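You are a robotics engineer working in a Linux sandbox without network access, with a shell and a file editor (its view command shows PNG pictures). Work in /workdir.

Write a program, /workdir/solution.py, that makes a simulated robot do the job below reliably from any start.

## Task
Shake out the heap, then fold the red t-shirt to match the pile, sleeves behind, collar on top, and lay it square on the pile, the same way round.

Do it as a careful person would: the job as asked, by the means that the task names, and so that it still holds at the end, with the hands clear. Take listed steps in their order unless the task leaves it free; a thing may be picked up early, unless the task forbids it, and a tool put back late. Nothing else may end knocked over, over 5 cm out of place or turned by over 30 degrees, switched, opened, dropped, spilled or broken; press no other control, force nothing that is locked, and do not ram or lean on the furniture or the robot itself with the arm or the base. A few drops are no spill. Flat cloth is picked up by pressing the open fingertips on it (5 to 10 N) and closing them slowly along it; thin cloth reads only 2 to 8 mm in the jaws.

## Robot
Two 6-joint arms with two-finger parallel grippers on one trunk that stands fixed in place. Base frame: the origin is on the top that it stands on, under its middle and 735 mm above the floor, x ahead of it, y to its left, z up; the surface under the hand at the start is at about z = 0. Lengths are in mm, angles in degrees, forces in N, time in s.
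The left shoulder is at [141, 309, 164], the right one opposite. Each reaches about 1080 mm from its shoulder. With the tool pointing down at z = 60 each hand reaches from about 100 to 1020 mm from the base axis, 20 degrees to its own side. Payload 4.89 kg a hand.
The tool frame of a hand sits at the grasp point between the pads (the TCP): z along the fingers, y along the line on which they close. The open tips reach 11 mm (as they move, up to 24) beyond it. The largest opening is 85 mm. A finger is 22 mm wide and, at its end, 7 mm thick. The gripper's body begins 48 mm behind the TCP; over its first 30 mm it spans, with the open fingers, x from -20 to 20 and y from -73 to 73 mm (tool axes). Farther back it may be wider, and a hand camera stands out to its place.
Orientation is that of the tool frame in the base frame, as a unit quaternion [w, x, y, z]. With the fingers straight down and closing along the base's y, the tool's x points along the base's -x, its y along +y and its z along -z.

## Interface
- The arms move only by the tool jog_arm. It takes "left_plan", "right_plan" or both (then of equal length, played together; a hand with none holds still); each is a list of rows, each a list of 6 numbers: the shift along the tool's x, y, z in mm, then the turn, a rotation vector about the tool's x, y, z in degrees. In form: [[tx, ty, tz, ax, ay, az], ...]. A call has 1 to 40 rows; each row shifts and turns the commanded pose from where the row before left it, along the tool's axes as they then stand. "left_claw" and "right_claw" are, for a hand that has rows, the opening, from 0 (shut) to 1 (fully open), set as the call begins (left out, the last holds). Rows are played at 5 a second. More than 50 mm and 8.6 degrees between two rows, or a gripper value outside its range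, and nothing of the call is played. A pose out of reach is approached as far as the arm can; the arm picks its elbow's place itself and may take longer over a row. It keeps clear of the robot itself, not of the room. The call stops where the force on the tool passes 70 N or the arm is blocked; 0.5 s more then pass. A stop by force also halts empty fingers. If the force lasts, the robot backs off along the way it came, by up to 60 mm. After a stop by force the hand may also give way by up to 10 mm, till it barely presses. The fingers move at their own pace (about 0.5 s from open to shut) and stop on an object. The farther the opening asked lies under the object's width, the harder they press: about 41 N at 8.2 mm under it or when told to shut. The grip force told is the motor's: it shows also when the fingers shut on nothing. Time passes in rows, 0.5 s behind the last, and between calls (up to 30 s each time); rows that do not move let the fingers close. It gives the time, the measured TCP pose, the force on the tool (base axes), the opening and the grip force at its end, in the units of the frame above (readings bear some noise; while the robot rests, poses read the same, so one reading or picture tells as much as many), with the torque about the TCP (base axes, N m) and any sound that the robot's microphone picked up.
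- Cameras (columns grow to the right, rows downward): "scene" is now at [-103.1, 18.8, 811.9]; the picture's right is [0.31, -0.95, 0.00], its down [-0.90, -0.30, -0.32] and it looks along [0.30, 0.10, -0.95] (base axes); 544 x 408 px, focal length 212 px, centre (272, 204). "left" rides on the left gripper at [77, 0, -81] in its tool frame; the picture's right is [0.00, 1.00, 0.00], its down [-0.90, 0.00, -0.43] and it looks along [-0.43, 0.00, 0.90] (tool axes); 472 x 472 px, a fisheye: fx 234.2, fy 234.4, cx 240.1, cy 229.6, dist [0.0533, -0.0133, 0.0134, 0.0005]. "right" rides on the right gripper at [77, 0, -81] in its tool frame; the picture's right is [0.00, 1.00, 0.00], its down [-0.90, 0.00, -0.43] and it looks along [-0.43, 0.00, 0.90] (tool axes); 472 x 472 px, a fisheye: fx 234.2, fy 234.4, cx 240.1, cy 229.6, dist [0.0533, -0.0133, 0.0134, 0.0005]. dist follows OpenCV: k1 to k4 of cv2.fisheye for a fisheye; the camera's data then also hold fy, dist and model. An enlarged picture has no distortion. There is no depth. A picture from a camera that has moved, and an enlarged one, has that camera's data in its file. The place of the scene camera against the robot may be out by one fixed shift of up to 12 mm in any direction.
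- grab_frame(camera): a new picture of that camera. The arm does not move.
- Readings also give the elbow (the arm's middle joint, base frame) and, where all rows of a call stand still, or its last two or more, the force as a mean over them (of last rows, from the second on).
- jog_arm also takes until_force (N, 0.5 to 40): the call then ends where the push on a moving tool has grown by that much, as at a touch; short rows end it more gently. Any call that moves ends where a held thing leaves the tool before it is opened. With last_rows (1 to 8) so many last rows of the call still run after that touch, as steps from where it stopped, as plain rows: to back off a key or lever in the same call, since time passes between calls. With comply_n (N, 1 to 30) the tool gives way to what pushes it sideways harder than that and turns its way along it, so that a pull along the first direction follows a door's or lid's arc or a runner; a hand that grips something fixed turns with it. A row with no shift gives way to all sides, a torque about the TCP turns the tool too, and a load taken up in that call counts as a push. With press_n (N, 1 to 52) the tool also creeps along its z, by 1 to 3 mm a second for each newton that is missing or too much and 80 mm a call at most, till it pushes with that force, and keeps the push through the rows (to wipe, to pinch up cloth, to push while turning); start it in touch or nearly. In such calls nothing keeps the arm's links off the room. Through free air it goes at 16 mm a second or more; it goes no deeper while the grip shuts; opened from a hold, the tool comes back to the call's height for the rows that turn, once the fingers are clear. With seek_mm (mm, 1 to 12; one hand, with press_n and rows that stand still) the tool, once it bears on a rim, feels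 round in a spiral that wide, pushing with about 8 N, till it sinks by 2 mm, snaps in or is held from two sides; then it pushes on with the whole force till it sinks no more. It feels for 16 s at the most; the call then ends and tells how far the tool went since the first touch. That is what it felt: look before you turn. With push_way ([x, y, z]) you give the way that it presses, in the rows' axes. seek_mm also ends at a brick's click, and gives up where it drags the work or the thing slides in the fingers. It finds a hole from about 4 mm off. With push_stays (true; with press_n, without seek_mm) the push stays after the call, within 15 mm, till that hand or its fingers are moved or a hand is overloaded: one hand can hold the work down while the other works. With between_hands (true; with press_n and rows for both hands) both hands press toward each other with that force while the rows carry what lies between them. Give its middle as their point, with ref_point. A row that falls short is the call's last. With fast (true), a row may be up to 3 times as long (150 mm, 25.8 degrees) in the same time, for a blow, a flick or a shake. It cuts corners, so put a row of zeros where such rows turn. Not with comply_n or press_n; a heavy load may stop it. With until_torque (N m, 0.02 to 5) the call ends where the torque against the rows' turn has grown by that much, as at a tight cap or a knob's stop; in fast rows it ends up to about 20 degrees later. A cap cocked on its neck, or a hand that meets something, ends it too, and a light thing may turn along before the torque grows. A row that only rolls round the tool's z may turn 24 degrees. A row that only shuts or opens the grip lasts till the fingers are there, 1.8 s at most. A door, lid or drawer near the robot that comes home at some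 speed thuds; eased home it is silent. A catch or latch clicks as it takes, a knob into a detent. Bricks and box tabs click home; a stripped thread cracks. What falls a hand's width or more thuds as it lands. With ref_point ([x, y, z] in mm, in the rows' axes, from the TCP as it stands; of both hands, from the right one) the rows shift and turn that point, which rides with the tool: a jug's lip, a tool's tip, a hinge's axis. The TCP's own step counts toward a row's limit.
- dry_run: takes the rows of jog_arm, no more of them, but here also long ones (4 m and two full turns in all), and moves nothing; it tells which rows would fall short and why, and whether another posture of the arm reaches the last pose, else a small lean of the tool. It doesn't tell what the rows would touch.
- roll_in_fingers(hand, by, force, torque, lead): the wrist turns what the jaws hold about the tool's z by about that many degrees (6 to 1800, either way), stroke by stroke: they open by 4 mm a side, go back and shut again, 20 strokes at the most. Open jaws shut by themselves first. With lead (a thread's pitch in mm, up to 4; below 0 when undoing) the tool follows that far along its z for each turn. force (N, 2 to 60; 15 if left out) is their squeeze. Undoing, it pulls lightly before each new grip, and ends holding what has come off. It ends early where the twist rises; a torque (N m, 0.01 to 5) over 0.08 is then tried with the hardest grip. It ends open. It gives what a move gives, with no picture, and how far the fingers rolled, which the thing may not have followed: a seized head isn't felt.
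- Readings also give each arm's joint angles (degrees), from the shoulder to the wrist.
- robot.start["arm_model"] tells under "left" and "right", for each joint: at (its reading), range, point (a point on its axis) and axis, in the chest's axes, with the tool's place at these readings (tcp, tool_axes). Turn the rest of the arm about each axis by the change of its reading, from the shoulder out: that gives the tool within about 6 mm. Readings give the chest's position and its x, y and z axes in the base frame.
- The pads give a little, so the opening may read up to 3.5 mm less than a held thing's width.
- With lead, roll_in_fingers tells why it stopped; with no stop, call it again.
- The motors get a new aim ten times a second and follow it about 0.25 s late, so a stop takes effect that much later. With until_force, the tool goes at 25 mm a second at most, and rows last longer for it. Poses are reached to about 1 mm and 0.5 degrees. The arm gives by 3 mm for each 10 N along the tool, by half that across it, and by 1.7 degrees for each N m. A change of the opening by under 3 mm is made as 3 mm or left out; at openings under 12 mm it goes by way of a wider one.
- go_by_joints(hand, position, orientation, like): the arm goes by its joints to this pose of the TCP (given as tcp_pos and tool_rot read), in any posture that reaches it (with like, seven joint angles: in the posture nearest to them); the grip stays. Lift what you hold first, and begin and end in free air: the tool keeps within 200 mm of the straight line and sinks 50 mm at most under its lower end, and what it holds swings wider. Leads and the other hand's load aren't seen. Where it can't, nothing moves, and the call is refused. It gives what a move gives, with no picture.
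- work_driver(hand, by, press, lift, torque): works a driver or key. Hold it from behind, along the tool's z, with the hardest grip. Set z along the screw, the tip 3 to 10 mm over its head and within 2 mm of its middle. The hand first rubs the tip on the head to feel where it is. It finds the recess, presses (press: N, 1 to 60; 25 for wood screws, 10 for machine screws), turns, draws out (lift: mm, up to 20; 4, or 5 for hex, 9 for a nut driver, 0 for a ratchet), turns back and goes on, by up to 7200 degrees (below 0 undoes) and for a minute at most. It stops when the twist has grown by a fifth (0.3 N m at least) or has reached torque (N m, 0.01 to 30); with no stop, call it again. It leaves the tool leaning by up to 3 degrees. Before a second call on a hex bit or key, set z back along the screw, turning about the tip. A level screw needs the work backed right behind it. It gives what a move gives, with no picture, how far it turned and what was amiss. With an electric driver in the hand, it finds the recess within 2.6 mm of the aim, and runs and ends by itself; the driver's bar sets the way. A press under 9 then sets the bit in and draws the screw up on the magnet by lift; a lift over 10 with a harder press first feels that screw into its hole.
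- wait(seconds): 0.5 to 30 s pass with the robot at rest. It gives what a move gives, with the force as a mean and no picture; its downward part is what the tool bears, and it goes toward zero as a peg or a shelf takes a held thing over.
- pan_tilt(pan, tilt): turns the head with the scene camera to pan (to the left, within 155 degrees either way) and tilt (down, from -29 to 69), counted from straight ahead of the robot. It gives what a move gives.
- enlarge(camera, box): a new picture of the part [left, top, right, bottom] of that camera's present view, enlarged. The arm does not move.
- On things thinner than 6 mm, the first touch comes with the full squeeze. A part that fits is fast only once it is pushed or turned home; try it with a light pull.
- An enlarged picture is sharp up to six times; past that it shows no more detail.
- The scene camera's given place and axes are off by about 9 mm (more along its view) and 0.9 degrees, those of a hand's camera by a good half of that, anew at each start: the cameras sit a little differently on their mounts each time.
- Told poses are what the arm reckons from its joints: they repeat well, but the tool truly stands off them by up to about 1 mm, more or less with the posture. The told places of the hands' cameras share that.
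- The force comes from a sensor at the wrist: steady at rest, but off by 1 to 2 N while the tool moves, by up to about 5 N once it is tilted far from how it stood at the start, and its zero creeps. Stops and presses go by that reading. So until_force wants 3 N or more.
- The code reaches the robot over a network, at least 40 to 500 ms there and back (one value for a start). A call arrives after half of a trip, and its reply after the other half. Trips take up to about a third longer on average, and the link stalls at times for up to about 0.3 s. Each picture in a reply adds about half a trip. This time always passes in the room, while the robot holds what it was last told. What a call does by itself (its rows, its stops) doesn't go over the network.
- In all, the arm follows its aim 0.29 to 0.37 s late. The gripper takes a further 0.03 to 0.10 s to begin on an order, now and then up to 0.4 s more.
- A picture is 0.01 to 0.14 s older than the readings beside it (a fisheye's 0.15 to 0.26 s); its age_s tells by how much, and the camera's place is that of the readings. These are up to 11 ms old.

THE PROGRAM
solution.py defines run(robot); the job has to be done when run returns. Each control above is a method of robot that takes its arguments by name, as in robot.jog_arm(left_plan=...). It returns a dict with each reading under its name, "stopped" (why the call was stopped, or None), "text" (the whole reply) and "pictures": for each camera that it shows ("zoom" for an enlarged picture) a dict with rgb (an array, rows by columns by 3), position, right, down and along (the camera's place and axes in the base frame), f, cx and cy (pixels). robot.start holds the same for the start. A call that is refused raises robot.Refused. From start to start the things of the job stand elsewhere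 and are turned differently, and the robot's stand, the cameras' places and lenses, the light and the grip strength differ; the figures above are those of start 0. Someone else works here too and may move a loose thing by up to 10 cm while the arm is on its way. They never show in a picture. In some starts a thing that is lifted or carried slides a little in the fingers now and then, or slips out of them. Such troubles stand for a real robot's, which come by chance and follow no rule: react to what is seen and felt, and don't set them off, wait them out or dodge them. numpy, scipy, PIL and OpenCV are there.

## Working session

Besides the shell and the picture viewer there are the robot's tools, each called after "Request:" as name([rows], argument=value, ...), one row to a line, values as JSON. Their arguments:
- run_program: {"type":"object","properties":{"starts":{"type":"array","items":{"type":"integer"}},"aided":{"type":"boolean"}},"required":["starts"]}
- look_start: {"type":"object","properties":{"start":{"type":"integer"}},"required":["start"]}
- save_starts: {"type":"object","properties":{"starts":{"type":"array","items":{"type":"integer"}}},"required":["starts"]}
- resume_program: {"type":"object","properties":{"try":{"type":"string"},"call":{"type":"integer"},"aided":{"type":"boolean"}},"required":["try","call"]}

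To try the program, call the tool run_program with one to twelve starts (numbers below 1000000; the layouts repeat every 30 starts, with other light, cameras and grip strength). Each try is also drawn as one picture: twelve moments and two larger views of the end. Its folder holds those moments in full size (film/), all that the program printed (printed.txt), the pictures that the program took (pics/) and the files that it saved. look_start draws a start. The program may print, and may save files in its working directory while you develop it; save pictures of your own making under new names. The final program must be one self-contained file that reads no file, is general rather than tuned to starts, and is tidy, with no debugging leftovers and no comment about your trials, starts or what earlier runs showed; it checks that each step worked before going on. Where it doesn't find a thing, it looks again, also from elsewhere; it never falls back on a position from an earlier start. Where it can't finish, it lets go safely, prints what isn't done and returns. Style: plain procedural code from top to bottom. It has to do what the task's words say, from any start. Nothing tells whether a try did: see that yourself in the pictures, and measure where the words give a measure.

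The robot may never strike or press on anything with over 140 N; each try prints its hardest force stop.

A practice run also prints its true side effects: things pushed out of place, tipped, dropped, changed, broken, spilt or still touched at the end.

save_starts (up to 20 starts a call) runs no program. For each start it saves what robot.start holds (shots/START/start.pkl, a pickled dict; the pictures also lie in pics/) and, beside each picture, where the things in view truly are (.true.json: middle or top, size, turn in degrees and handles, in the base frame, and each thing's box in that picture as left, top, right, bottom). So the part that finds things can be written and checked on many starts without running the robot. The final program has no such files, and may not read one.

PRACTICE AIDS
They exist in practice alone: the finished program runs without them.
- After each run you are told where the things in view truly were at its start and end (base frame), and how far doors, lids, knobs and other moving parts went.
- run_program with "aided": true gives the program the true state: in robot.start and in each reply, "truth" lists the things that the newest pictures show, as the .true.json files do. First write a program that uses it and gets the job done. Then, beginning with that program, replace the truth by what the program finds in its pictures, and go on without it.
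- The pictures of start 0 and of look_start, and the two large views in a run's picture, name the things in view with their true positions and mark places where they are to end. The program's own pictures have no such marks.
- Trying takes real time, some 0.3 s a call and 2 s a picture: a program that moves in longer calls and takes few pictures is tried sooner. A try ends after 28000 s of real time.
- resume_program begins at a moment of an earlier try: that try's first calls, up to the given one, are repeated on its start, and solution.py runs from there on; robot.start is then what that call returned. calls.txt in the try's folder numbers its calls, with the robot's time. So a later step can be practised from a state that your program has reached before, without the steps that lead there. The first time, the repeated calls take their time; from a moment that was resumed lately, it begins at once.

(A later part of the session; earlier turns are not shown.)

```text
[211s/2520] view 7 area 386 front False open 0.26 top 36.0
[211s/2520] size [220. 192.]
[220s/2571]   pressed [(5, 5.7), (9, 3.7)]
[221s/2612]   pinched l:[402, -45, 8] Fz7.6 w7.6 g15.1 r:[410, -182, 10] Fz6.4 w7.3 g14.2
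[225s/2679]   lifted 220 l:[531, -42, 256] Fz-0.9 w7.6 g15.0 r:[540, -177, 256] Fz-0.1 w6.7 g13.5
[225s/2679] lay_on_pile
[233s/2786]   release l:[552, 351, 70] Fz0.5 w7.3 g14.4 r:[554, 216, 71] Fz1.9 w6.7 g12.4
[238s/2830] view 8 area 438 front True open 0.29 top 92.0
[238s/2830] off pile [11.  6.  3.  4.]
[238s/2830] size [243. 199.]

start 40: the program ran to its end; ended at 363 s after 194 calls; force stops 0; side effects: none; picture: runs/021_start40/film.png
truly, at the start (base frame, mm): red t-shirt middle [117.0, 111.0, 32.0], its own corners (two of the hem, then the upper outer ends) [[196.0, 115.0, 1.0], [124.0, 106.0, 1.0], [68.0, 209.0, 1.0], [172.0, 34.0, 1.0]], the middle of its top edge [33.0, 133.0, 5.0], 21% lying open; folded cream t-shirt middle [373.0, 273.0, 41.0], turned 95.0 degrees; folded blue t-shirt middle [371.0, 279.0, 20.0], turned 93.0 degrees; linen board middle [373.0, 279.0, 5.0], turned 94.0 degrees
truly, at the end (base frame, mm): red t-shirt middle [397.0, 282.0, 67.0], its own corners (two of the hem, then the upper outer ends) [[313.0, 228.0, 54.0], [306.0, 319.0, 64.0], [343.0, 323.0, 72.0], [355.0, 257.0, 66.0]], the middle of its top edge [289.0, 286.0, 53.0], 26% lying open; folded cream t-shirt middle [373.0, 273.0, 41.0], turned 95.0 degrees; folded blue t-shirt middle [371.0, 279.0, 20.0], turned 93.0 degrees; linen board middle [373.0, 279.0, 5.0], turned 94.0 degrees
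.3)]
[216s/2707]   pinched l:[582, 18, 4] Fz9.0 w6.3 g3.0 r:[590, -220, 3] Fz9.4 w2.3 g27.2
[225s/2794]   span 250 [[402.0, -258.0, 81.0], [400.0, 47.0, 97.0], [448.0, 55.0, 399.0], [451.0, -284.0, 392.0]]
[233s/2870]   release l:[569, 12, 7] Fz0.6 w3.1 g28.0 r:[569, -239, 8] Fz0.5 w2.3 g28.3
[238s/2897] view 7 area 1436 front False open 0.93 top 26.0
[238s/2898] hang_by_hem
[247s/2923]   pressed [(2, 7.9), (6, 9.3)]
[249s/2937]   pinched l:[213, 40, 4] Fz8.0 w2.7 g27.8 r:[194, -248, 8] Fz7.2 w2.3 g28.0
[255s/2985]   span 289 [[438.0, -279.0, 494.0], [440.0, 12.0, 484.0], [435.0, 25.0, 158.0], [446.0, -301.0, 164.0]]
[265s/3061]   release l:[206, 29, 8] Fz-0.3 w2.7 g27.5 r:[206, -259, 7] Fz0.2 w2.3 g27.7
[271s/3091] view 8 area 1397 front False open 0.91 top 23.0
[271s/3091] flat [ 185.7 -114.6    1.8]
[271s/3091] fold_side
[271s/3091]   fold_over [[500, 74, 0], [209, 37, 0]]
[278s/3123]   pressed [(4, 7.1), (2, 8.7)]
[284s/3193]   pinched l:[499, 75, 5] Fz7.4 w2.7 g11.1 r:[211, 37, 3] Fz11.1 w2.3 g27.2
[286s/3220]   release l:[505, -97, 13] Fz0.6 w2.3 g10.0 r:[212, -88, 13] Fz-0.4 w2.3 g27.6
[291s/3243] view 9 area 1064 front False open 0.7 top 33.0
[291s/3243] fold_side
[291s/3243]   fold_over [[512, -292, 0], [218, -248, 0]]
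[298s/3271]   pressed [(4, 8.1), (3, 12.2)]
[304s/3325]   pinched l:[512, -291, 5] Fz8.1 w3.6 g9.4 r:[218, -248, 5] Fz1.0 w4.0 g5.2
[308s/3359]   release l:[505, -102, 12] Fz1.6 w3.1 g8.6 r:[215, -157, 14] Fz0.3 w3.6 g4.4
[312s/3381] view 10 area 755 front False open 0.49 top 34.0
[312s/3381] fold_hem
[312s/3381]   fold_over [[193, -52, 0], [195, -169, 0]]
[319s/3406]   pressed [(3, 7.5), (3, 8.6)]
[321s/3422]   pinched l:[194, -51, 5] Fz9.2 w3.1 g27.9 r:[197, -167, 5] Fz8.0 w4.8 g27.7
[326s/3462]   release l:[590, -36, 25] Fz-1.5 w3.1 g27.8 r:[597, -151, 25] Fz-1.2 w4.0 g27.7
[332s/3480]   pile size [220. 189.]
[332s/3480] pile [373.2 274.9   4.9] [([373.0, 273.0, 41.0], 5.0)]
[337s/3487] view 11 area 370 front False open 0.26 top 40.0
[337s/3487] size [220. 184.]
[343s/3518]   pressed [(6, 5.7), (6, 4.4)]
[346s/3549]   pinched l:[419, -39, 9] Fz8.6 w8.4 g23.3 r:[422, -171, 9] Fz7.3 w7.1 g27.8
[348s/3577]   lifted 220 l:[547, -32, 254] Fz-0.6 w8.0 g22.6 r:[553, -163, 254] Fz-0.6 w6.7 g27.9
[348s/3577] lay_on_pile
[356s/3648]   release l:[458, 348, 70] Fz-0.2 w8.0 g20.9 r:[469, 219, 70] Fz1.3 w6.7 g28.0
[362s/3671] view 12 area 373 front True open 0.26 top 89.0
[362s/3671] off pile [  9.   7. -16.  -2.]
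[362s/3671] size [222. 187.]

start 41: the program ran to its end; ended at 235 s after 135 calls; force stops 0; side effects: none; picture: runs/021_start41/film.png
truly, at the start (base frame, mm): red t-shirt middle [117.0, 111.0, 32.0], its own corners (two of the hem, then the upper outer ends) [[196.0, 115.0, 1.0], [124.0, 106.0, 1.0], [68.0, 209.0, 1.0], [172.0, 34.0, 1.0]], the middle of its top edge [33.0, 133.0, 5.0], 21% lying open; folded cream t-shirt middle [402.0, 284.0, 41.0], turned 96.0 degrees; folded blue t-shirt middle [400.0, 288.0, 20.0], turned 94.0 degrees; linen board middle [403.0, 289.0, 5.0], turned 95.0 degrees
truly, at the end (base frame, mm): red t-shirt middle [429.0, 291.0, 67.0], its own corners (two of the hem, then the upper outer ends) [[351.0, 246.0, 58.0], [344.0, 338.0, 53.0], [396.0, 314.0, 64.0], [404.0, 244.0, 62.0]], the middle of its top edge [317.0, 268.0, 53.0], 26% lying open; folded cream t-shirt middle [402.0, 284.0, 41.0], turned 96.0 degrees; folded blue t-shirt middle [400.0, 288.0, 20.0], turned 94.0 degrees; linen board middle [403.0, 289.0, 5.0], turned 95.0 degrees
2, 3] Fz9.5 w3.6 g28.0
[108s/1431]   span 282 [[441.0, -286.0, 485.0], [441.0, 9.0, 489.0], [511.0, 27.0, 145.0], [427.0, -311.0, 151.0]]
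[118s/1643]   release l:[211, 25, 9] Fz-0.1 w2.9 g27.7 r:[211, -257, 6] Fz1.6 w3.6 g27.5
[125s/1687] view 4 area 1440 front False open 0.93 top 34.0
[125s/1687] hang_by_shoulders
[125s/1687] hang_by_two
[132s/1729]   pressed [(2, 10.0), (2, 8.3)]
[134s/1769]   pinched l:[579, 1, 3] Fz7.2 w2.9 g27.7 r:[579, -237, 3] Fz8.3 w2.3 g27.5
[142s/1926]   span 250 [[375.0, -255.0, 82.0], [404.0, 30.0, 92.0], [444.0, 65.0, 399.0], [449.0, -240.0, 382.0]]
[151s/2072]   release l:[575, 9, 9] Fz0.3 w2.9 g27.8 r:[575, -238, 9] Fz0.4 w2.3 g27.4
[156s/2109] view 5 area 1404 front False open 0.92 top 27.0
[156s/2109] flat [ 193.8 -114.8   -0.6]
[156s/2109] fold_side
[156s/2109]   fold_over [[516, 78, 0], [223, 32, 0]]
[162s/2159]   pressed [(3, 6.8), (2, 10.8)]
[164s/2191]   pinched l:[516, 79, 4] Fz8.0 w1.6 g27.6 r:[222, 32, 3] Fz7.2 w2.3 g27.5
[167s/2258]   release l:[514, -129, 13] Fz-2.0 w1.6 g27.2 r:[222, -85, 14] Fz1.3 w2.3 g27.7
[172s/2307] view 6 area 1093 front False open 0.71 top 30.0
[172s/2307] fold_side
[172s/2307]   fold_over [[512, -292, 0], [220, -250, 0]]
[179s/2363]   pressed [(5, 5.7), (3, 11.0)]
[180s/2399]   pinched l:[510, -293, 5] Fz7.0 w3.2 g27.9 r:[221, -250, 4] Fz18.6 w3.2 g28.1
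[183s/2453]   release l:[514, -129, 13] Fz3.3 w3.2 g27.7 r:[220, -158, 14] Fz-0.2 w3.2 g28.0
[187s/2478] view 7 area 764 front False open 0.51 top 30.0
[187s/2478] fold_hem
[187s/2478]   fold_over [[210, -50, 0], [202, -173, 0]]
[194s/2508]   pressed [(6, 2.4), (3, 7.2)]
[196s/2523]   pressed [(3, 6.2), (3, 8.2)]
[197s/2548]   pinched l:[209, -47, 5] Fz8.4 w4.0 g27.6 r:[204, -173, 5] Fz8.9 w3.6 g27.2
[201s/2604]   release l:[590, -39, 27] Fz1.6 w3.6 g27.7 r:[604, -164, 24] Fz0.7 w3.2 g28.2
[207s/2644]   pile size [222. 188.]
[207s/2644] pile [405.3 286.6   6.6] [([402.0, 284.0, 41.0], 6.0)]
[210s/2652] view 8 area 368 front False open 0.26 top 38.0
[210s/2652] size [222. 186.]
[217s/2706]   pressed [(7, 3.9), (7, 4.5)]
[219s/2744]   pinched l:[420, -45, 10] Fz7.6 w7.6 g27.7 r:[433, -184, 9] Fz7.3 w7.6 g24.5
[221s/2787]   lifted 222 l:[550, -35, 256] Fz0.4 w7.2 g27.6 r:[562, -172, 257] Fz-0.8 w7.6 g23.2
[221s/2787] lay_on_pile
[229s/2901]   release l:[487, 366, 69] Fz2.6 w7.2 g28.2 r:[505, 231, 71] Fz1.6 w7.6 g22.9
[234s/2931] view 9 area 393 front True open 0.26 top 91.0
[234s/2931] off pile [12.  6. -8. -4.]
[234s/2931] size [233. 191.]
```

```bash
cd /workdir; ls; cat build.sh; wc -l src/*.py; cat src/a_arms.py
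```

```text
build.sh
dev
pics
runs
shots
solution.py
src
start0
#!/bin/bash
cd /workdir; cat src/a_arms.py src/b_see.py src/c_shape.py src/d_open.py src/e_fold.py "$@" > solution.py; python3 -c "import solution" && wc -l solution.py
  320 src/a_arms.py
  226 src/b_see.py
  113 src/c_shape.py
  209 src/d_open.py
  137 src/e_fold.py
   55 src/z_dbg.py
   25 src/z_probe.py
    8 src/z_truthhem.py
 1093 total
"""Shakes out the red t-shirt, folds it like the shirts on the pile and lays it on top of them."""
from contextlib import suppress
from itertools import combinations, islice, permutations, product

import cv2
import numpy as np
from scipy import ndimage
from scipy.optimize import least_squares
from scipy.spatial.distance import cdist
from scipy.spatial.transform import Rotation

HANDS = ("left", "right")
SIDE = {"left": 1, "right": -1}
ARM_BASE = {"left": np.array([60.0, 420.0]), "right": np.array([60.0, -420.0])}
TIP = 23.0                      # from the TCP to the ends of the nearly shut fingers
WRIST = 242.0                   # from the TCP back to the wrist
PRESS = 8.0                     # N, of the fingertips on the cloth
UP = np.array([0.0, 0.0, 1.0])

BOARD_TOP, PILE_TOP = 10.0, 52.0
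BOARD_SIZE = (280.0, 250.0)
PILE_LENGTH, PILE_WIDTH = 229.0, 189.0
SHIRT_LENGTH = 428.0
GAIN_IN_TURNING = 18.0          # the folded shirt grows this much longer as it is turned over by its fold
ROUNDS, ATTEMPTS = 18, 3

now = {}                        # the robot's latest readings
room = {}                       # what has been seen of the table, the pile and the camera's own error


class Trouble(Exception):
    """A step did not work out."""


# ---------------------------------------------------------------- small geometry

def unit(v):
    return np.asarray(v, float) / (np.linalg.norm(v) + 1e-9)


def distance(a, b):
    return np.linalg.norm(np.subtract(a, b))


def heading(v):
    return np.degrees(np.arctan2(v[1], v[0]))


def along(angle):
    return np.array([np.cos(np.radians(angle)), np.sin(np.radians(angle))])


def wrap(angle):
    return (angle + 180) % 360 - 180


def at(xy, z):
    return np.array([xy[0], xy[1], z], float)


def to_table(frame, points):
    """Points given along and across a frame (x, y, heading), in the base frame."""
    return frame[:2] + np.asarray(points, float) @ np.array([along(frame[2]), along(frame[2] + 90)])


def to_frame(frame, points):
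    return (np.asarray(points, float) - frame[:2]) @ np.array([along(frame[2]), along(frame[2] + 90)]).T


# ---------------------------------------------------------------- arms
# A pose is the place of a hand's fingertips and the rotation of its tool.

def note(reply):
    now.update(reply)
    return reply


def pose(hand):
    w, x, y, z = now[hand + "_tool_rot"]
    rot = Rotation.from_quat([x, y, z, w])
    return now[hand + "_tcp_pos"] + TIP * rot.apply(UP), rot


def shifted(hand_pose, by):
    return hand_pose[0] + by, hand_pose[1]


def down(yaw, pitch=0.0):
    """Fingers down, closing across `yaw`, their tips swung toward `yaw` by `pitch`."""
    return Rotation.from_euler("ZY", [yaw, 180 - pitch], degrees=True)


def yaw_of(rot):
    return heading(rot.apply([0, 1, 0])) - 90


def leaning(rot, toward, angle):
    """The rotation with the wrist leant over the fingertips toward a level direction."""
    return Rotation.from_rotvec(np.cross(UP, at(unit(toward), 0)) * np.radians(angle)) * rot


def bearing(hand, p):
    """The heading of the arm whose wrist is over p."""
    reach = p[:2] - ARM_BASE[hand]
    return heading(reach) + SIDE[hand] * np.degrees(np.arcsin(134 / max(np.linalg.norm(reach), 134)))


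def joints(hand, p, rot):
    """Where the shoulder, the elbow and the three wrist joints stand in a pose."""
    shoulder, fingers = at(ARM_BASE[hand], 164), rot.apply(UP)
    third = p - (WRIST + TIP) * fingers
    ahead = at(along(bearing(hand, third)), 0)
    second = third - 100 * unit(np.cross(fingers, np.cross(UP, ahead)))
    first = second + SIDE[hand] * 134 * np.cross(UP, ahead)
    span = distance(first, shoulder)
    rise = np.arctan2((first - shoulder)[2], (first - shoulder) @ ahead)
    rise += np.arccos(np.clip((425 ** 2 + span ** 2 - 392 ** 2) / (850 * span), -1, 1))
    return shoulder, shoulder + 425 * (np.cos(rise) * ahead + np.sin(rise) * UP), first, second, third


def roll_of(hand, p, rot):
    """The last joint's angle."""
    *_, second, third = joints(hand, p, rot)
    return heading(rot.inv().apply(second - third))


def comfortable(hand, p, rot):
    """Whether the arm takes this pose well within its limits and with its elbow over the table."""
    shoulder, elbow, first, _, third = joints(hand, p, rot)
    return (distance(third[:2], shoulder[:2]) > 175 and 170 < distance(first, shoulder) < 785
            and elbow[0] > (-70 if hand == "left" else -220) and abs(roll_of(hand, p, rot)) < 162)


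def balls(hand, p, rot):
    """The arm as balls (x, y, z, radius): upper arm, forearm, wrist, gripper and camera."""
    shoulder, elbow, first, second, third = joints(hand, p, rot)
    chain = [elbow, first, second, third, p - 100 * rot.apply(UP)]
    upper = np.linspace(shoulder, elbow, 8) + second - first
    lower = np.vstack([np.linspace(a, b, 7) for a, b in zip(chain, chain[1:])])
    return np.vstack([np.insert(upper, 3, 75, 1), np.insert(lower, 3, 50, 1), [*(p + rot.apply([77, 0, -104])), 20]])


def clearance(poses):
    """The gap between the two arms; a hand without a pose stands where it is."""
    left, right = (balls(h, *poses.get(h, pose(h))) for h in HANDS)
    return (cdist(left[:, :3], right[:, :3]) - left[:, 3:] - right[:, 3]).min()


def within_reach(hand, p, rot):
    """The pose, leant to or from the arm's base as little as reach allows."""
    for lean in sorted(range(-70, 71, 5), key=abs):
        leant = leaning(rot, p[:2] - ARM_BASE[hand], lean)
        if comfortable(hand, p, leant):
            return p, leant
    raise Trouble(f"the {hand} hand cannot reach {np.round(p)}")


def apart(poses):
    """The poses within reach, the wrists leant away from each other as little as keeps the arms clear."""
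    middle = np.mean([p for p, _ in poses.values()], 0)
    for leans in sorted(product(range(0, 41, 10), repeat=len(poses)), key=np.linalg.norm):
        leant = {h: within_reach(h, p, leaning(rot, (p - middle)[:2], lean)) for (h, (p, rot)), lean in zip(poses.items(), leans)}
        if clearance(leant) > 30:
            return leant
    raise Trouble("the arms would be in each other's way")


def hover(hand, p, yaw):
    return within_reach(hand, np.asarray(p, float), down(yaw))


def leg(hand, a, b):
    """The way from pose a to pose b as a function of 0..1, and its turn in degrees; the wrist avoids its stop."""
    first, last = a[1].apply(UP), b[1].apply(UP)
    swing = unit(np.cross(first, last)) * np.arccos(np.clip(first @ last, -1, 1))
    short = ((Rotation.from_rotvec(swing) * a[1]).inv() * b[1]).as_rotvec()[2]

    def way(spin, t):
        return a[0] + (b[0] - a[0]) * t, Rotation.from_rotvec(swing * t) * a[1] * Rotation.from_rotvec(UP * spin * t)

    middle = (roll_of(hand, *a) + roll_of(hand, *b)) / 2
    spin = min(short, short - np.copysign(2 * np.pi, short), key=lambda s: abs(roll_of(hand, *way(s, 0.5)) - middle))
    return lambda t: way(spin, t), np.degrees(np.hypot(np.linalg.norm(swing), spin))


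def route(stations, step=45, turn=8.2, ease=1):
    """Row-sized poses through the stations (each a pose by hand), the hands in step with each other.

    A running mean over `ease` rows rounds the path; over one swing of the hanging shirt (5 rows) it keeps it still.
    """
    paths = {h: [pose(h)] for h in stations[0]}
    for station in stations:
        legs = {h: leg(h, paths[h][-1], station[h]) for h in paths}
        count = max(max(distance(station[h][0], paths[h][-1][0]) / step, legs[h][1] / turn) for h in paths)
        count = max(1, int(np.ceil(count)))
        for h in paths:
            paths[h] += [legs[h][0](k / count) for k in range(1, count + 1)]
    for h, path in paths.items():
        path = path[:1] * (ease - 1) + path[1:] + path[-1:] * (ease - 1)
        windows = [path[i:i + ease] for i in range(len(path) - ease + 1)]
        paths[h] = [(np.mean([p for p, _ in w], 0), Rotation.concatenate([r for _, r in w]).mean()) for w in windows]
    return paths


def as_rows(hand, path):
    tools = [(p - TIP * rot.apply(UP), rot) for p, rot in [pose(hand)] + path]
    return [np.r_[r0.inv().apply(p1 - p0), (r0.inv() * r1).as_rotvec(degrees=True)].tolist()
            for (p0, r0), (p1, r1) in zip(tools, tools[1:])]


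def play(robot, paths, opening=None, fast=False):
    """Plays the poses row by row; `opening` (mm) is set as they begin."""
    rows = {h: as_rows(h, path) for h, path in paths.items()}
    for first in range(0, max(map(len, rows.values())), 40):
        call = {h + "_plan": r[first:first + 40] for h, r in rows.items()}
        if opening is not None:
            call.update({h + "_claw": opening / 85 for h in rows})
        reply = note(robot.jog_arm(fast=fast, **call))
        if reply["stopped"]:
            raise Trouble(reply["stopped"])
    if not fast and any(distance(pose(h)[0], path[-1][0]) > 20 for h, path in paths.items()):
        raise Trouble("a hand fell short of its aim")


def move(robot, stations, opening=None, step=45, ease=1):
    play(robot, route(stations, step, ease=ease), opening)


def in_reach(robot, stations):
    """Whether the arms can pass through these stations without meeting each other or the trunk."""
    paths = route(stations, step=70, turn=20)
    if min(clearance(dict(zip(paths, poses))) for poses in zip(*paths.values())) < 10:
        return False
    paths = route(stations, step=200, turn=45)
    try:
        return "fall short" not in robot.dry_run(**{h + "_plan": as_rows(h, p) for h, p in paths.items()})["text"]
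    except robot.Refused:
        return False


def holds(hand):
    return 1.2 < now[hand + "_gripper_width"] < 22


def check_hold(hands):
    if not all(map(holds, hands)):
        raise Trouble("the cloth is not in the fingers")


def pinch_poses(hand, p, inward, other):
    """The poses that set both fingertips down round p, each with a cost, the best first.

    The best close along `inward`, stand upright and keep the camera away from `other`, where the other hand works.
    """
    options = []
    for turn in range(0, 360, 15):
        yaw = heading(inward) + turn
        cost = 0.8 * abs(turn % 180 - 90) + 0.02 * abs(wrap(yaw - heading(p[:2] - ARM_BASE[hand])))
        cost += 60 * max(0, -along(yaw) @ unit((other - p)[:2])) * (distance(other, p) < 250)
        options += [(cost + abs(pitch), yaw, pitch) for pitch in range(-40, 41, 5)]
    for cost, yaw, pitch in sorted(options):
        grip = p + UP * 11 * abs(np.sin(np.radians(pitch))), down(yaw, pitch)
        if comfortable(hand, *grip) and comfortable(hand, *shifted(grip, 90 * UP)):
            yield cost, grip


def approach(grips):
    return [apart({h: (p + 190 * UP, down(yaw_of(rot))) for h, (p, rot) in grips.items()}),
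            {h: shifted(grip, 90 * UP) for h, grip in grips.items()},
            {h: (p - 14 * rot.apply(UP), rot) for h, (p, rot) in grips.items()}]


def plan_grips(robot, choices):
    """Pinch poses for the first choice that the arms can take; it gives each hand a point and the way into the cloth."""
    for choice in choices:
        others = [p for p, _ in reversed(choice.values())]
        poses = [islice(pinch_poses(h, *spot, other), 60) for (h, spot), other in zip(choice.items(), others)]
        options = sorted(product(*poses), key=lambda option: sum(cost for cost, _ in option))
        options = ({h: grip for h, (_, grip) in zip(choice, option)} for option in options[:1500])
        for grips in islice((grips for grips in options if clearance(grips) > 25), 0, 60, 4):
            with suppress(Trouble):
                if in_reach(robot, approach(grips) + [grips]):
                    return grips
    raise Trouble("the cloth is out of reach there")


def press(robot, hands, rows, opening):
    call = {h + "_plan": [[0] * 6] * rows for h in hands} | {h + "_claw": opening / 85 for h in hands}
    if note(robot.jog_arm(press_n=PRESS, **call))["stopped"]:
        raise Trouble(now["stopped"])


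def pinch(robot, choices, opening):
    """Presses the open fingertips on the cloth and shuts them along it; further in if they come up empty."""
    for further in (0, 9):
        grips = plan_grips(robot, [{h: (p + at(further * way, 0), way) for h, (p, way) in c.items()} for c in choices])
        move(robot, approach(grips), opening)
        for rows in (7, 5, 5, 5):
            press(robot, grips, rows, opening)
            if all(now[h + "_force"][2] > 3 for h in grips):
                break
        press(robot, grips, 3, 0)
        if all(map(holds, grips)):
            return grips
        let_go(robot, grips, opening=opening)
    raise Trouble("the fingers get no hold on the cloth")


def let_go(robot, hands, onward=(0, 0), opening=34):
    """Opens the fingers and draws them up, and a little onward so that the cloth falls that way."""
    steps = ((0, 0), (8, 5), (20, 17), (28, 50), (28, 90))
    stations = [{h: shifted(pose(h), at(on * unit(onward), up)) for h in hands} for on, up in steps]
    with suppress(Trouble):
        stations[-2:] = [apart(station) for station in stations[-2:]]
    move(robot, stations, opening)


def shake(robot, hands, stroke, times):
    play(robot, {h: [shifted(pose(h), k * np.array(stroke)) for k in [1, 0] * times + [0]] for h in hands}, fast=True)
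    check_hold(hands)
```

```bash
cd /workdir; cat src/b_see.py src/c_shape.py
```

```text
# ---------------------------------------------------------------- seeing
# A plan is a picture of the table from straight above, one pixel a millimetre.

ORIGIN = np.array([-80, -740])
GRID = np.moveaxis(np.mgrid[-80:700, -740:560], 0, -1).astype(np.float32)
WORK = np.array([400.0, -190.0])        # the middle of the free part of the table
LOOKOUTS = (WORK, np.array([150.0, 100.0]), np.array([400.0, 240.0]), np.array([400.0, -480.0]))


def project(camera, points):
    axes = np.array([camera["right"], camera["down"], camera["along"]], np.float32)
    seen = (points - np.float32(camera["position"])) @ axes.T
    flat = seen[..., :2] / np.maximum(seen[..., 2:], 1e-3)
    if camera.get("model") == "fisheye":
        radius = np.linalg.norm(flat, axis=-1, keepdims=True) + 1e-9
        angle = np.arctan(radius)
        flat *= angle * np.polyval([*camera["dist"][::-1], 1], angle ** 2) / radius
    return np.float32(flat * [camera["f"], camera.get("fy", camera["f"])] + [camera["cx"], camera["cy"]])


def plan_of(pictures, z):
    """Blends the pictures, their exposures matched, into a plan of the level z."""
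    points = np.dstack([GRID, np.full(GRID.shape[:2], z, np.float32)])
    total, weights = np.zeros(points.shape, np.float32), np.full((*points.shape[:2], 1), 1e-6, np.float32)
    for camera in pictures:
        pixels = project(camera, points) - 0.5
        margin = np.minimum(pixels, np.float32(camera["rgb"].shape[1::-1]) - 1 - pixels)
        weight = np.clip(np.minimum(margin[..., :1], margin[..., 1:]), 0, 30)
        colours = np.float32(cv2.remap(np.ascontiguousarray(camera["rgb"]), pixels, None, cv2.INTER_LINEAR))
        shared = (np.minimum(weight, weights) > 3)[..., 0]
        if shared.any():
            colours *= np.median((total[shared] / weights[shared] + 1) / (colours[shared] + 1), axis=0)
        total += weight * colours
        weights += weight
    return total / weights


def blurred(image, sigma):
    return cv2.GaussianBlur(np.float32(image), (0, 0), sigma)


def sample(image, points):
    return ndimage.map_coordinates(image, np.moveaxis(points - ORIGIN, -1, 0), order=1, mode="nearest")


def region(x_from, x_to, y_from, y_to):
    return (GRID[..., 0] > x_from) & (GRID[..., 0] < x_to) & (GRID[..., 1] > y_from) & (GRID[..., 1] < y_to)


def largest(mask, clean=3):
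    """The largest patch of the mask, with specks dropped and holes filled."""
    kernel = cv2.getStructuringElement(cv2.MORPH_ELLIPSE, (clean, clean))
    mask = cv2.morphologyEx(cv2.morphologyEx(np.uint8(mask), cv2.MORPH_OPEN, kernel), cv2.MORPH_CLOSE, kernel)
    patch = np.zeros_like(mask)
    contours = cv2.findContours(mask, cv2.RETR_EXTERNAL, cv2.CHAIN_APPROX_NONE)[0]
    if contours:
        cv2.fillPoly(patch, [max(contours, key=cv2.contourArea)], 1)
    return patch > 0


def shirt_masks(plan):
    """The shirt, and the yellow print on its front."""
    r, g, b = cv2.split(blurred(plan, 1.0))
    red = (r > 1.4 * g + 3) & (np.abs(g - b) < 0.3 * (r - b))
    yellow = (g - b > 0.66 * (r - b)) & (r - b > 0.42 * r + 10)
    both = cv2.morphologyEx(np.uint8(red | yellow), cv2.MORPH_CLOSE, np.ones((5, 5), np.uint8)) > 0
    shirt = largest(both & region(-80, room["edge"] + 60, -725, 480))
    return shirt, yellow & shirt


def warmth(plan):
    """How much warmer each colour is than that of the table."""
    r, _, b = cv2.split(blurred(plan, 1.5))
    value = np.log((r + 2) / (b + 2))
    return value - np.median(value[region(60, 580, -500, 440) & (b > 20) & (value < 0.3)])


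def rectangle(points, near):
    """The frame (x, y, heading) and size of the tightest rectangle, its heading within 45 degrees of `near`."""
    middle, _, angle = cv2.minAreaRect(np.float32(points))
    frame = np.array([*middle, near + (angle - near + 45) % 90 - 45])
    return frame, np.ptp(to_frame(frame, points), axis=0)


def picture_of(reply):
    """The right hand's picture in a reply, its place corrected by what is known of the camera's error."""
    picture, = note(reply)["pictures"].values()
    return dict(picture, position=picture["position"] - pose("right")[1].apply(room.get("camera error", np.zeros(3))))


def picture_from_above(robot, xy, yaw=0):
    """Brings the right hand's camera over a point, with the left hand out of its way."""
    aside = (540, 260, 350) if xy[1] < -60 else (500, 580, 330)
    move(robot, [{"left": hover("left", aside, -10), "right": hover("right", at(xy + 77 * along(yaw), 375), yaw)}], 40)
    return picture_of(robot.grab_frame(camera="right"))


def close_ups(robot, camera, points, tiles):
    """Enlarged pictures, tiles by tiles of them, that together show the points."""
    pixels = project(camera, points)
    size = min(np.ptp(pixels, axis=0).max() + 24, 440)
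    corner, half = (pixels.min(0) + pixels.max(0) - size) / 2, size / tiles / 2 + 8
    middles = [np.clip(corner + np.add(tile, 0.5) * size / tiles, half, 471 - half) for tile in np.ndindex(tiles, tiles)]
    return [picture_of(robot.enlarge(camera="right", box=[int(v) for v in (*(m - half), *(m + half))])) for m in middles]


def find_table_edge(robot):
    """The x at which the table's colour ends."""
    warm = warmth(plan_of([picture_from_above(robot, WORK)], 0))[:, 240:740]
    beyond = (((np.abs(warm) < 0.15) | (warm > 0.9)).mean(1) < 0.3) & (GRID[:, 0, 0] > 500)
    if not beyond.any():
        raise Trouble("the table's far edge is not in sight")
    room["edge"] = float(GRID[beyond.argmax(), 0, 0])


def board_in(picture):
    """The wooden board under the pile, as a mask with its middle filled; None unless all of it is seen."""
    plan = plan_of([picture], BOARD_TOP)
    r, g, b = cv2.split(blurred(plan, 1.5))
    brown, warm = np.abs(g - b - 0.52 * (r - b)) < 0.17 * (r - b), warmth(plan)
    for limit in (0.44, 0.52, 0.36, 0.6):
        wood = largest(brown & (warm > limit) & region(100, room["edge"] + 15, -150, 500), 5)
        if wood.any():
            board = cv2.fillConvexPoly(np.zeros(wood.shape, np.uint8), cv2.convexHull(cv2.findNonZero(np.uint8(wood))), 1) > 0
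            size = rectangle(GRID[board], 0)[1]
            if np.all(np.abs(size - BOARD_SIZE) < 22) and board.sum() > 0.93 * size.prod():
                return board
    return None


def find_board(robot, first):
    for over in (first, LOOKOUTS[2], LOOKOUTS[2] - (50, 130), LOOKOUTS[2] + (20, 40)):
        picture = picture_from_above(robot, over)
        board = board_in(picture)
        if board is not None:
            return picture, board
    raise Trouble("the pile is not to be found")


def board_edges(picture, board):
    """The board's middle and length, from where its colour falls off most steeply."""
    r, _, b = cv2.split(blurred(plan_of([picture], BOARD_TOP), 1.0))
    frame, size = rectangle(GRID[board], 0)
    ends = []
    for k in range(4):
        out = size[k % 2] / 2 + np.arange(-9, 9, 0.25)
        band = np.stack(np.meshgrid(out, np.arange(-105, 105, 3), indexing="ij"), -1)
        fall = -np.gradient(sample((r - b) / (r + b + 1), to_table(frame + (0, 0, 90 * k), band)).mean(1))
        ends.append(np.average(out, weights=np.clip(fall - fall.max() / 2, 1e-9, None)))
    return to_table(frame, np.subtract(ends[:2], ends[2:]) / 2), ends[0] + ends[2]


def find_camera_error(robot):
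    """Looks at the board twice from one place, the hand turned half round in between.

    The camera's error to the side turns with the hand; its error in height shows in the board's length.
    """
    middle = GRID[find_board(robot, LOOKOUTS[2] - (0, 150))[1]].mean(0)
    room["pile"] = at(middle, 0)
    for aside in (150, 100, 60):
        sights = []
        for yaw in (0, 180):
            picture = picture_from_above(robot, middle - (0, aside), yaw)
            board = board_in(picture)
            if board is not None:
                sights.append((*board_edges(picture, board), pose("right")[1].as_matrix()))
        if len(sights) == 2:
            middles, lengths, turns = map(np.array, zip(*sights))
            too_high = (lengths.mean() / BOARD_SIZE[0] - 1) * (picture["position"][2] - BOARD_TOP)
            error = np.linalg.solve([*(turns[0] - turns[1])[:2], turns.mean(0)[2]], at(middles[0] - middles[1], too_high))
            if np.linalg.norm(error) < 30:
                room["camera error"] = error
                return


def pile_in(picture, board):
    """The frame and size of the pile's top shirt, which is paler than the wood round it."""
    warm = warmth(plan_of([picture], PILE_TOP - 8))
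    levels = np.uint8(np.clip(warm[board], 0, 1) * 255)
    limit = cv2.threshold(levels[levels > 20], 0, 255, cv2.THRESH_OTSU)[0] / 255
    top = largest((warm < limit) & (warm > limit - 0.5) & ndimage.binary_erosion(board, iterations=14), 9)
    return rectangle(GRID[top], 0) if top.any() else (np.zeros(3), np.zeros(2))


def find_pile(robot):
    """Measures where the pile stands, from straight above it."""
    over = room["pile"][:2]
    for other in ((0, 0), (20, -20), (-20, 20), (0, -30)):
        picture, board = find_board(robot, over)
        frame, size = pile_in(picture, board)
        over = GRID[board].mean(0) + other
        if distance(over, picture["position"][:2]) < 90 and np.all(np.abs(size - (PILE_LENGTH, PILE_WIDTH)) < 18):
            room.update(pile=frame, board=board)
            return
    raise Trouble("the pile's top shirt is not to be made out")


def support(xy):
    """The height of what the cloth lies on at a point, taken generously."""
    if np.all(np.abs(to_frame(room["pile"], xy)) < (PILE_LENGTH / 2 + 25, PILE_WIDTH / 2 + 25)):
        return PILE_TOP + 3
    return BOARD_TOP if np.linalg.norm(GRID[room["board"]] - xy, axis=1).min() < 22 else 0.0


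def view_of(pictures, z):
    plan = plan_of(pictures, z)
    mask, emblem = shirt_masks(plan)
    if not mask.any():
        raise Trouble("the shirt has gone from the picture")
    contour = cv2.findContours(np.uint8(mask), cv2.RETR_EXTERNAL, cv2.CHAIN_APPROX_NONE)[0][0]
    return {"plan": plan, "mask": mask, "outline": contour[:, 0, ::-1] + np.float32(ORIGIN), "front": emblem.sum() > 500}


def look(robot, first=WORK, z=4, tiles=2):
    """A sharp plan of the shirt, wherever it lies, with its mask and outline."""
    for over in (first, *LOOKOUTS):
        picture = picture_from_above(robot, over)
        points = GRID[shirt_masks(plan_of([picture], z))[0]]
        if len(points) > 18000 and distance(points.mean(0), over) > 190:
            picture = picture_from_above(robot, np.clip(points.mean(0), (120, -480), (450, 300)))
            points = GRID[shirt_masks(plan_of([picture], z))[0]]
        if len(points) > 18000:
            return view_of(close_ups(robot, picture, np.insert(points[::20], 2, z, axis=1), tiles), z)
    raise Trouble("the shirt is not to be found")


# ---------------------------------------------------------------- the shirt's shape
# The shirt's frame stands in the middle of its hem and heads toward its collar.

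HALF_BODY = ([(0, 0), (0, 153), (215, 153)], [(380, 137), (418, 60), (428, 50), (416, 35), (411, 0)])


def spaced(corners, gap=12):
    corners = np.array(corners, float)
    lengths = np.r_[0, np.cumsum(np.linalg.norm(np.diff(corners, axis=0), axis=1))]
    marks = np.arange(gap / 2, lengths[-1], gap)
    return np.c_[np.interp(marks, lengths, corners[:, 0]), np.interp(marks, lengths, corners[:, 1])]


BODY = np.vstack([spaced(part) * (1, side) for part in HALF_BODY for side in (1, -1)])


def inward_at(view, points, scale):
    soft = blurred(view["mask"], scale)
    slopes = np.stack([sample(slope, points) for slope in np.gradient(soft)], -1)
    return slopes / (np.linalg.norm(slopes, axis=-1, keepdims=True) + 1e-9), sample(soft, points)


def tips_of(view):
    """The outline's corners, each with the way into the cloth and its bluntness (0.25 for a right angle)."""
    outline = view["outline"]
    inward, close = inward_at(view, outline, 13)
    wide = inward_at(view, outline, 30)[1]
    found = np.flatnonzero((close == ndimage.minimum_filter1d(close, 41, mode="wrap")) & (close < 0.45))
    return [{"index": i, "at": outline[i], "inward": inward[i], "blunt": (close[i] + wide[i]) / 2} for i in found]


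def edge_at(view, frame, side, u, band=8):
    """How far the cloth reaches to one side of the frame, about u along it."""
    outline = to_frame(frame, view["outline"])
    return np.max(side * outline[np.abs(outline[:, 0] - u) < band, 1], initial=0)


def stitches(view):
    """How strongly a dark thread shows beside each point of the outline, from 4 mm inside it on."""
    rays = view["outline"][:, None] + inward_at(view, view["outline"], 7)[0][:, None] * np.arange(2, 25)[:, None]
    shade = sample(blurred(np.log(view["plan"][..., 0] + 5), 0.5), rays)
    shade = ndimage.uniform_filter1d(shade, 9, axis=0, mode="wrap")
    return np.minimum(shade[:, :-4], shade[:, 4:]) - shade[:, 2:-2]


def stretches(view, shortest, longest):
    """The outline's fairly straight stretches from corner to corner: the corners, the points' indices and places."""
    outline = view["outline"]
    for a, b in permutations(tips_of(view), 2):
        arc = (a["index"] + np.arange((b["index"] - a["index"]) % len(outline))) % len(outline)
        places = to_frame(np.r_[a["at"], heading(b["at"] - a["at"])], outline[arc])
        if shortest < distance(a["at"], b["at"]) < longest and np.abs(places[:, 1]).max() < 45 and len(arc) < 1.2 * longest:
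            yield a, b, arc, places


def find_hem(view, near=()):
    """The hem's two corners if they lie open: a single line of stitches joins them, where a seam has two.

    Corners at the two points `near`, where the hem was laid, count as well.
    """
    dips = stitches(view)
    apart = np.abs(np.arange(dips.shape[1]) - dips.argmax(1)[:, None])
    single = np.max(dips * (apart > 2) * (apart < 7), axis=1) < 0.3 * dips.max(1)
    single &= (dips.max(1) > 0.015) & (dips.argmax(1) > 1)
    single = ndimage.uniform_filter1d(np.float32(single), 25, mode="wrap") > 0.5
    hems = []
    for a, b, arc, places in stretches(view, 215, 335):
        runs, count = ndimage.label(single[arc])
        length = max((np.ptp(places[runs == k + 1, 0]) for k in range(count)), default=0)
        laid = len(near) == 2 and all(min(distance(tip["at"], p) for p in near) < 50 for tip in (a, b))
        if (length > 122 or laid) and view["mask"].sum() > 72000:
            hems.append((length + 100 * laid - 400 * (a["blunt"] + b["blunt"]), a, b))
    return max(hems, key=lambda hem: hem[0])[1:] if hems else None


def frame_on(view, corners):
    """The shirt's frame, from the corners of its hem."""
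    a, b = (corner["at"] for corner in corners)
    across = along(heading(a - b) + 90)
    return np.r_[(a + b) / 2, heading(across * np.sign((GRID[view["mask"]].mean(0) - a) @ across))]


def find_collar(view, near):
    """The middle between the collar's two tips, if its whole band shows at the outline about there."""
    band = stitches(view)[:, 5:15].max(1) > 0.012
    for a, b, arc, places in stretches(view, 82, 125):
        middle = (a["at"] + b["at"]) / 2
        if distance(middle, near) < 28 and band[arc].mean() > 0.75 and 6 < np.abs(places[:, 1]).max() < 32:
            return middle
    return None


def lying_flat(view, leeway):
    """The shirt's frame if it lies smooth on its front with its collar out and away from the robot."""
    gap = ndimage.distance_transform_edt(view["mask"]) - ndimage.distance_transform_edt(~view["mask"])

    def misses(fit):
        return np.r_[sample(gap, to_table(fit, BODY * fit[3:])), 400 * (fit[3:] - 1)]

    guess = np.r_[GRID[view["mask"]].mean(0) - (215, 0), 0, 1, 1]
    fit = least_squares(misses, guess, loss="soft_l1", f_scale=3, x_scale=[1, 1, 0.3, 0.005, 0.005]).x
    miss = np.abs(misses(fit)[:-2])
    if view["front"] or abs(fit[2]) > 12 or np.mean(miss < 10) < 0.88 or miss.max() > 30 or fit[3:].min() < 0.945 - 0.02 * leeway:
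        return None
    shade = np.log(view["plan"][..., 0] + 5)
    chest = to_table(fit, np.moveaxis(np.mgrid[200:380:2, -90:90:2], 0, -1))
    crease = np.percentile(np.abs(sample(blurred(shade, 6) - blurred(shade, 2), chest)), 98)
    collar = find_collar(view, to_table(fit, (SHIRT_LENGTH * fit[3], 0)))
    if crease > 0.035 * (1 + leeway) or (collar is None and leeway < 1):
        return None
    return fit[:3] if collar is None else np.r_[fit[:2], heading(collar - fit[:2])]
```

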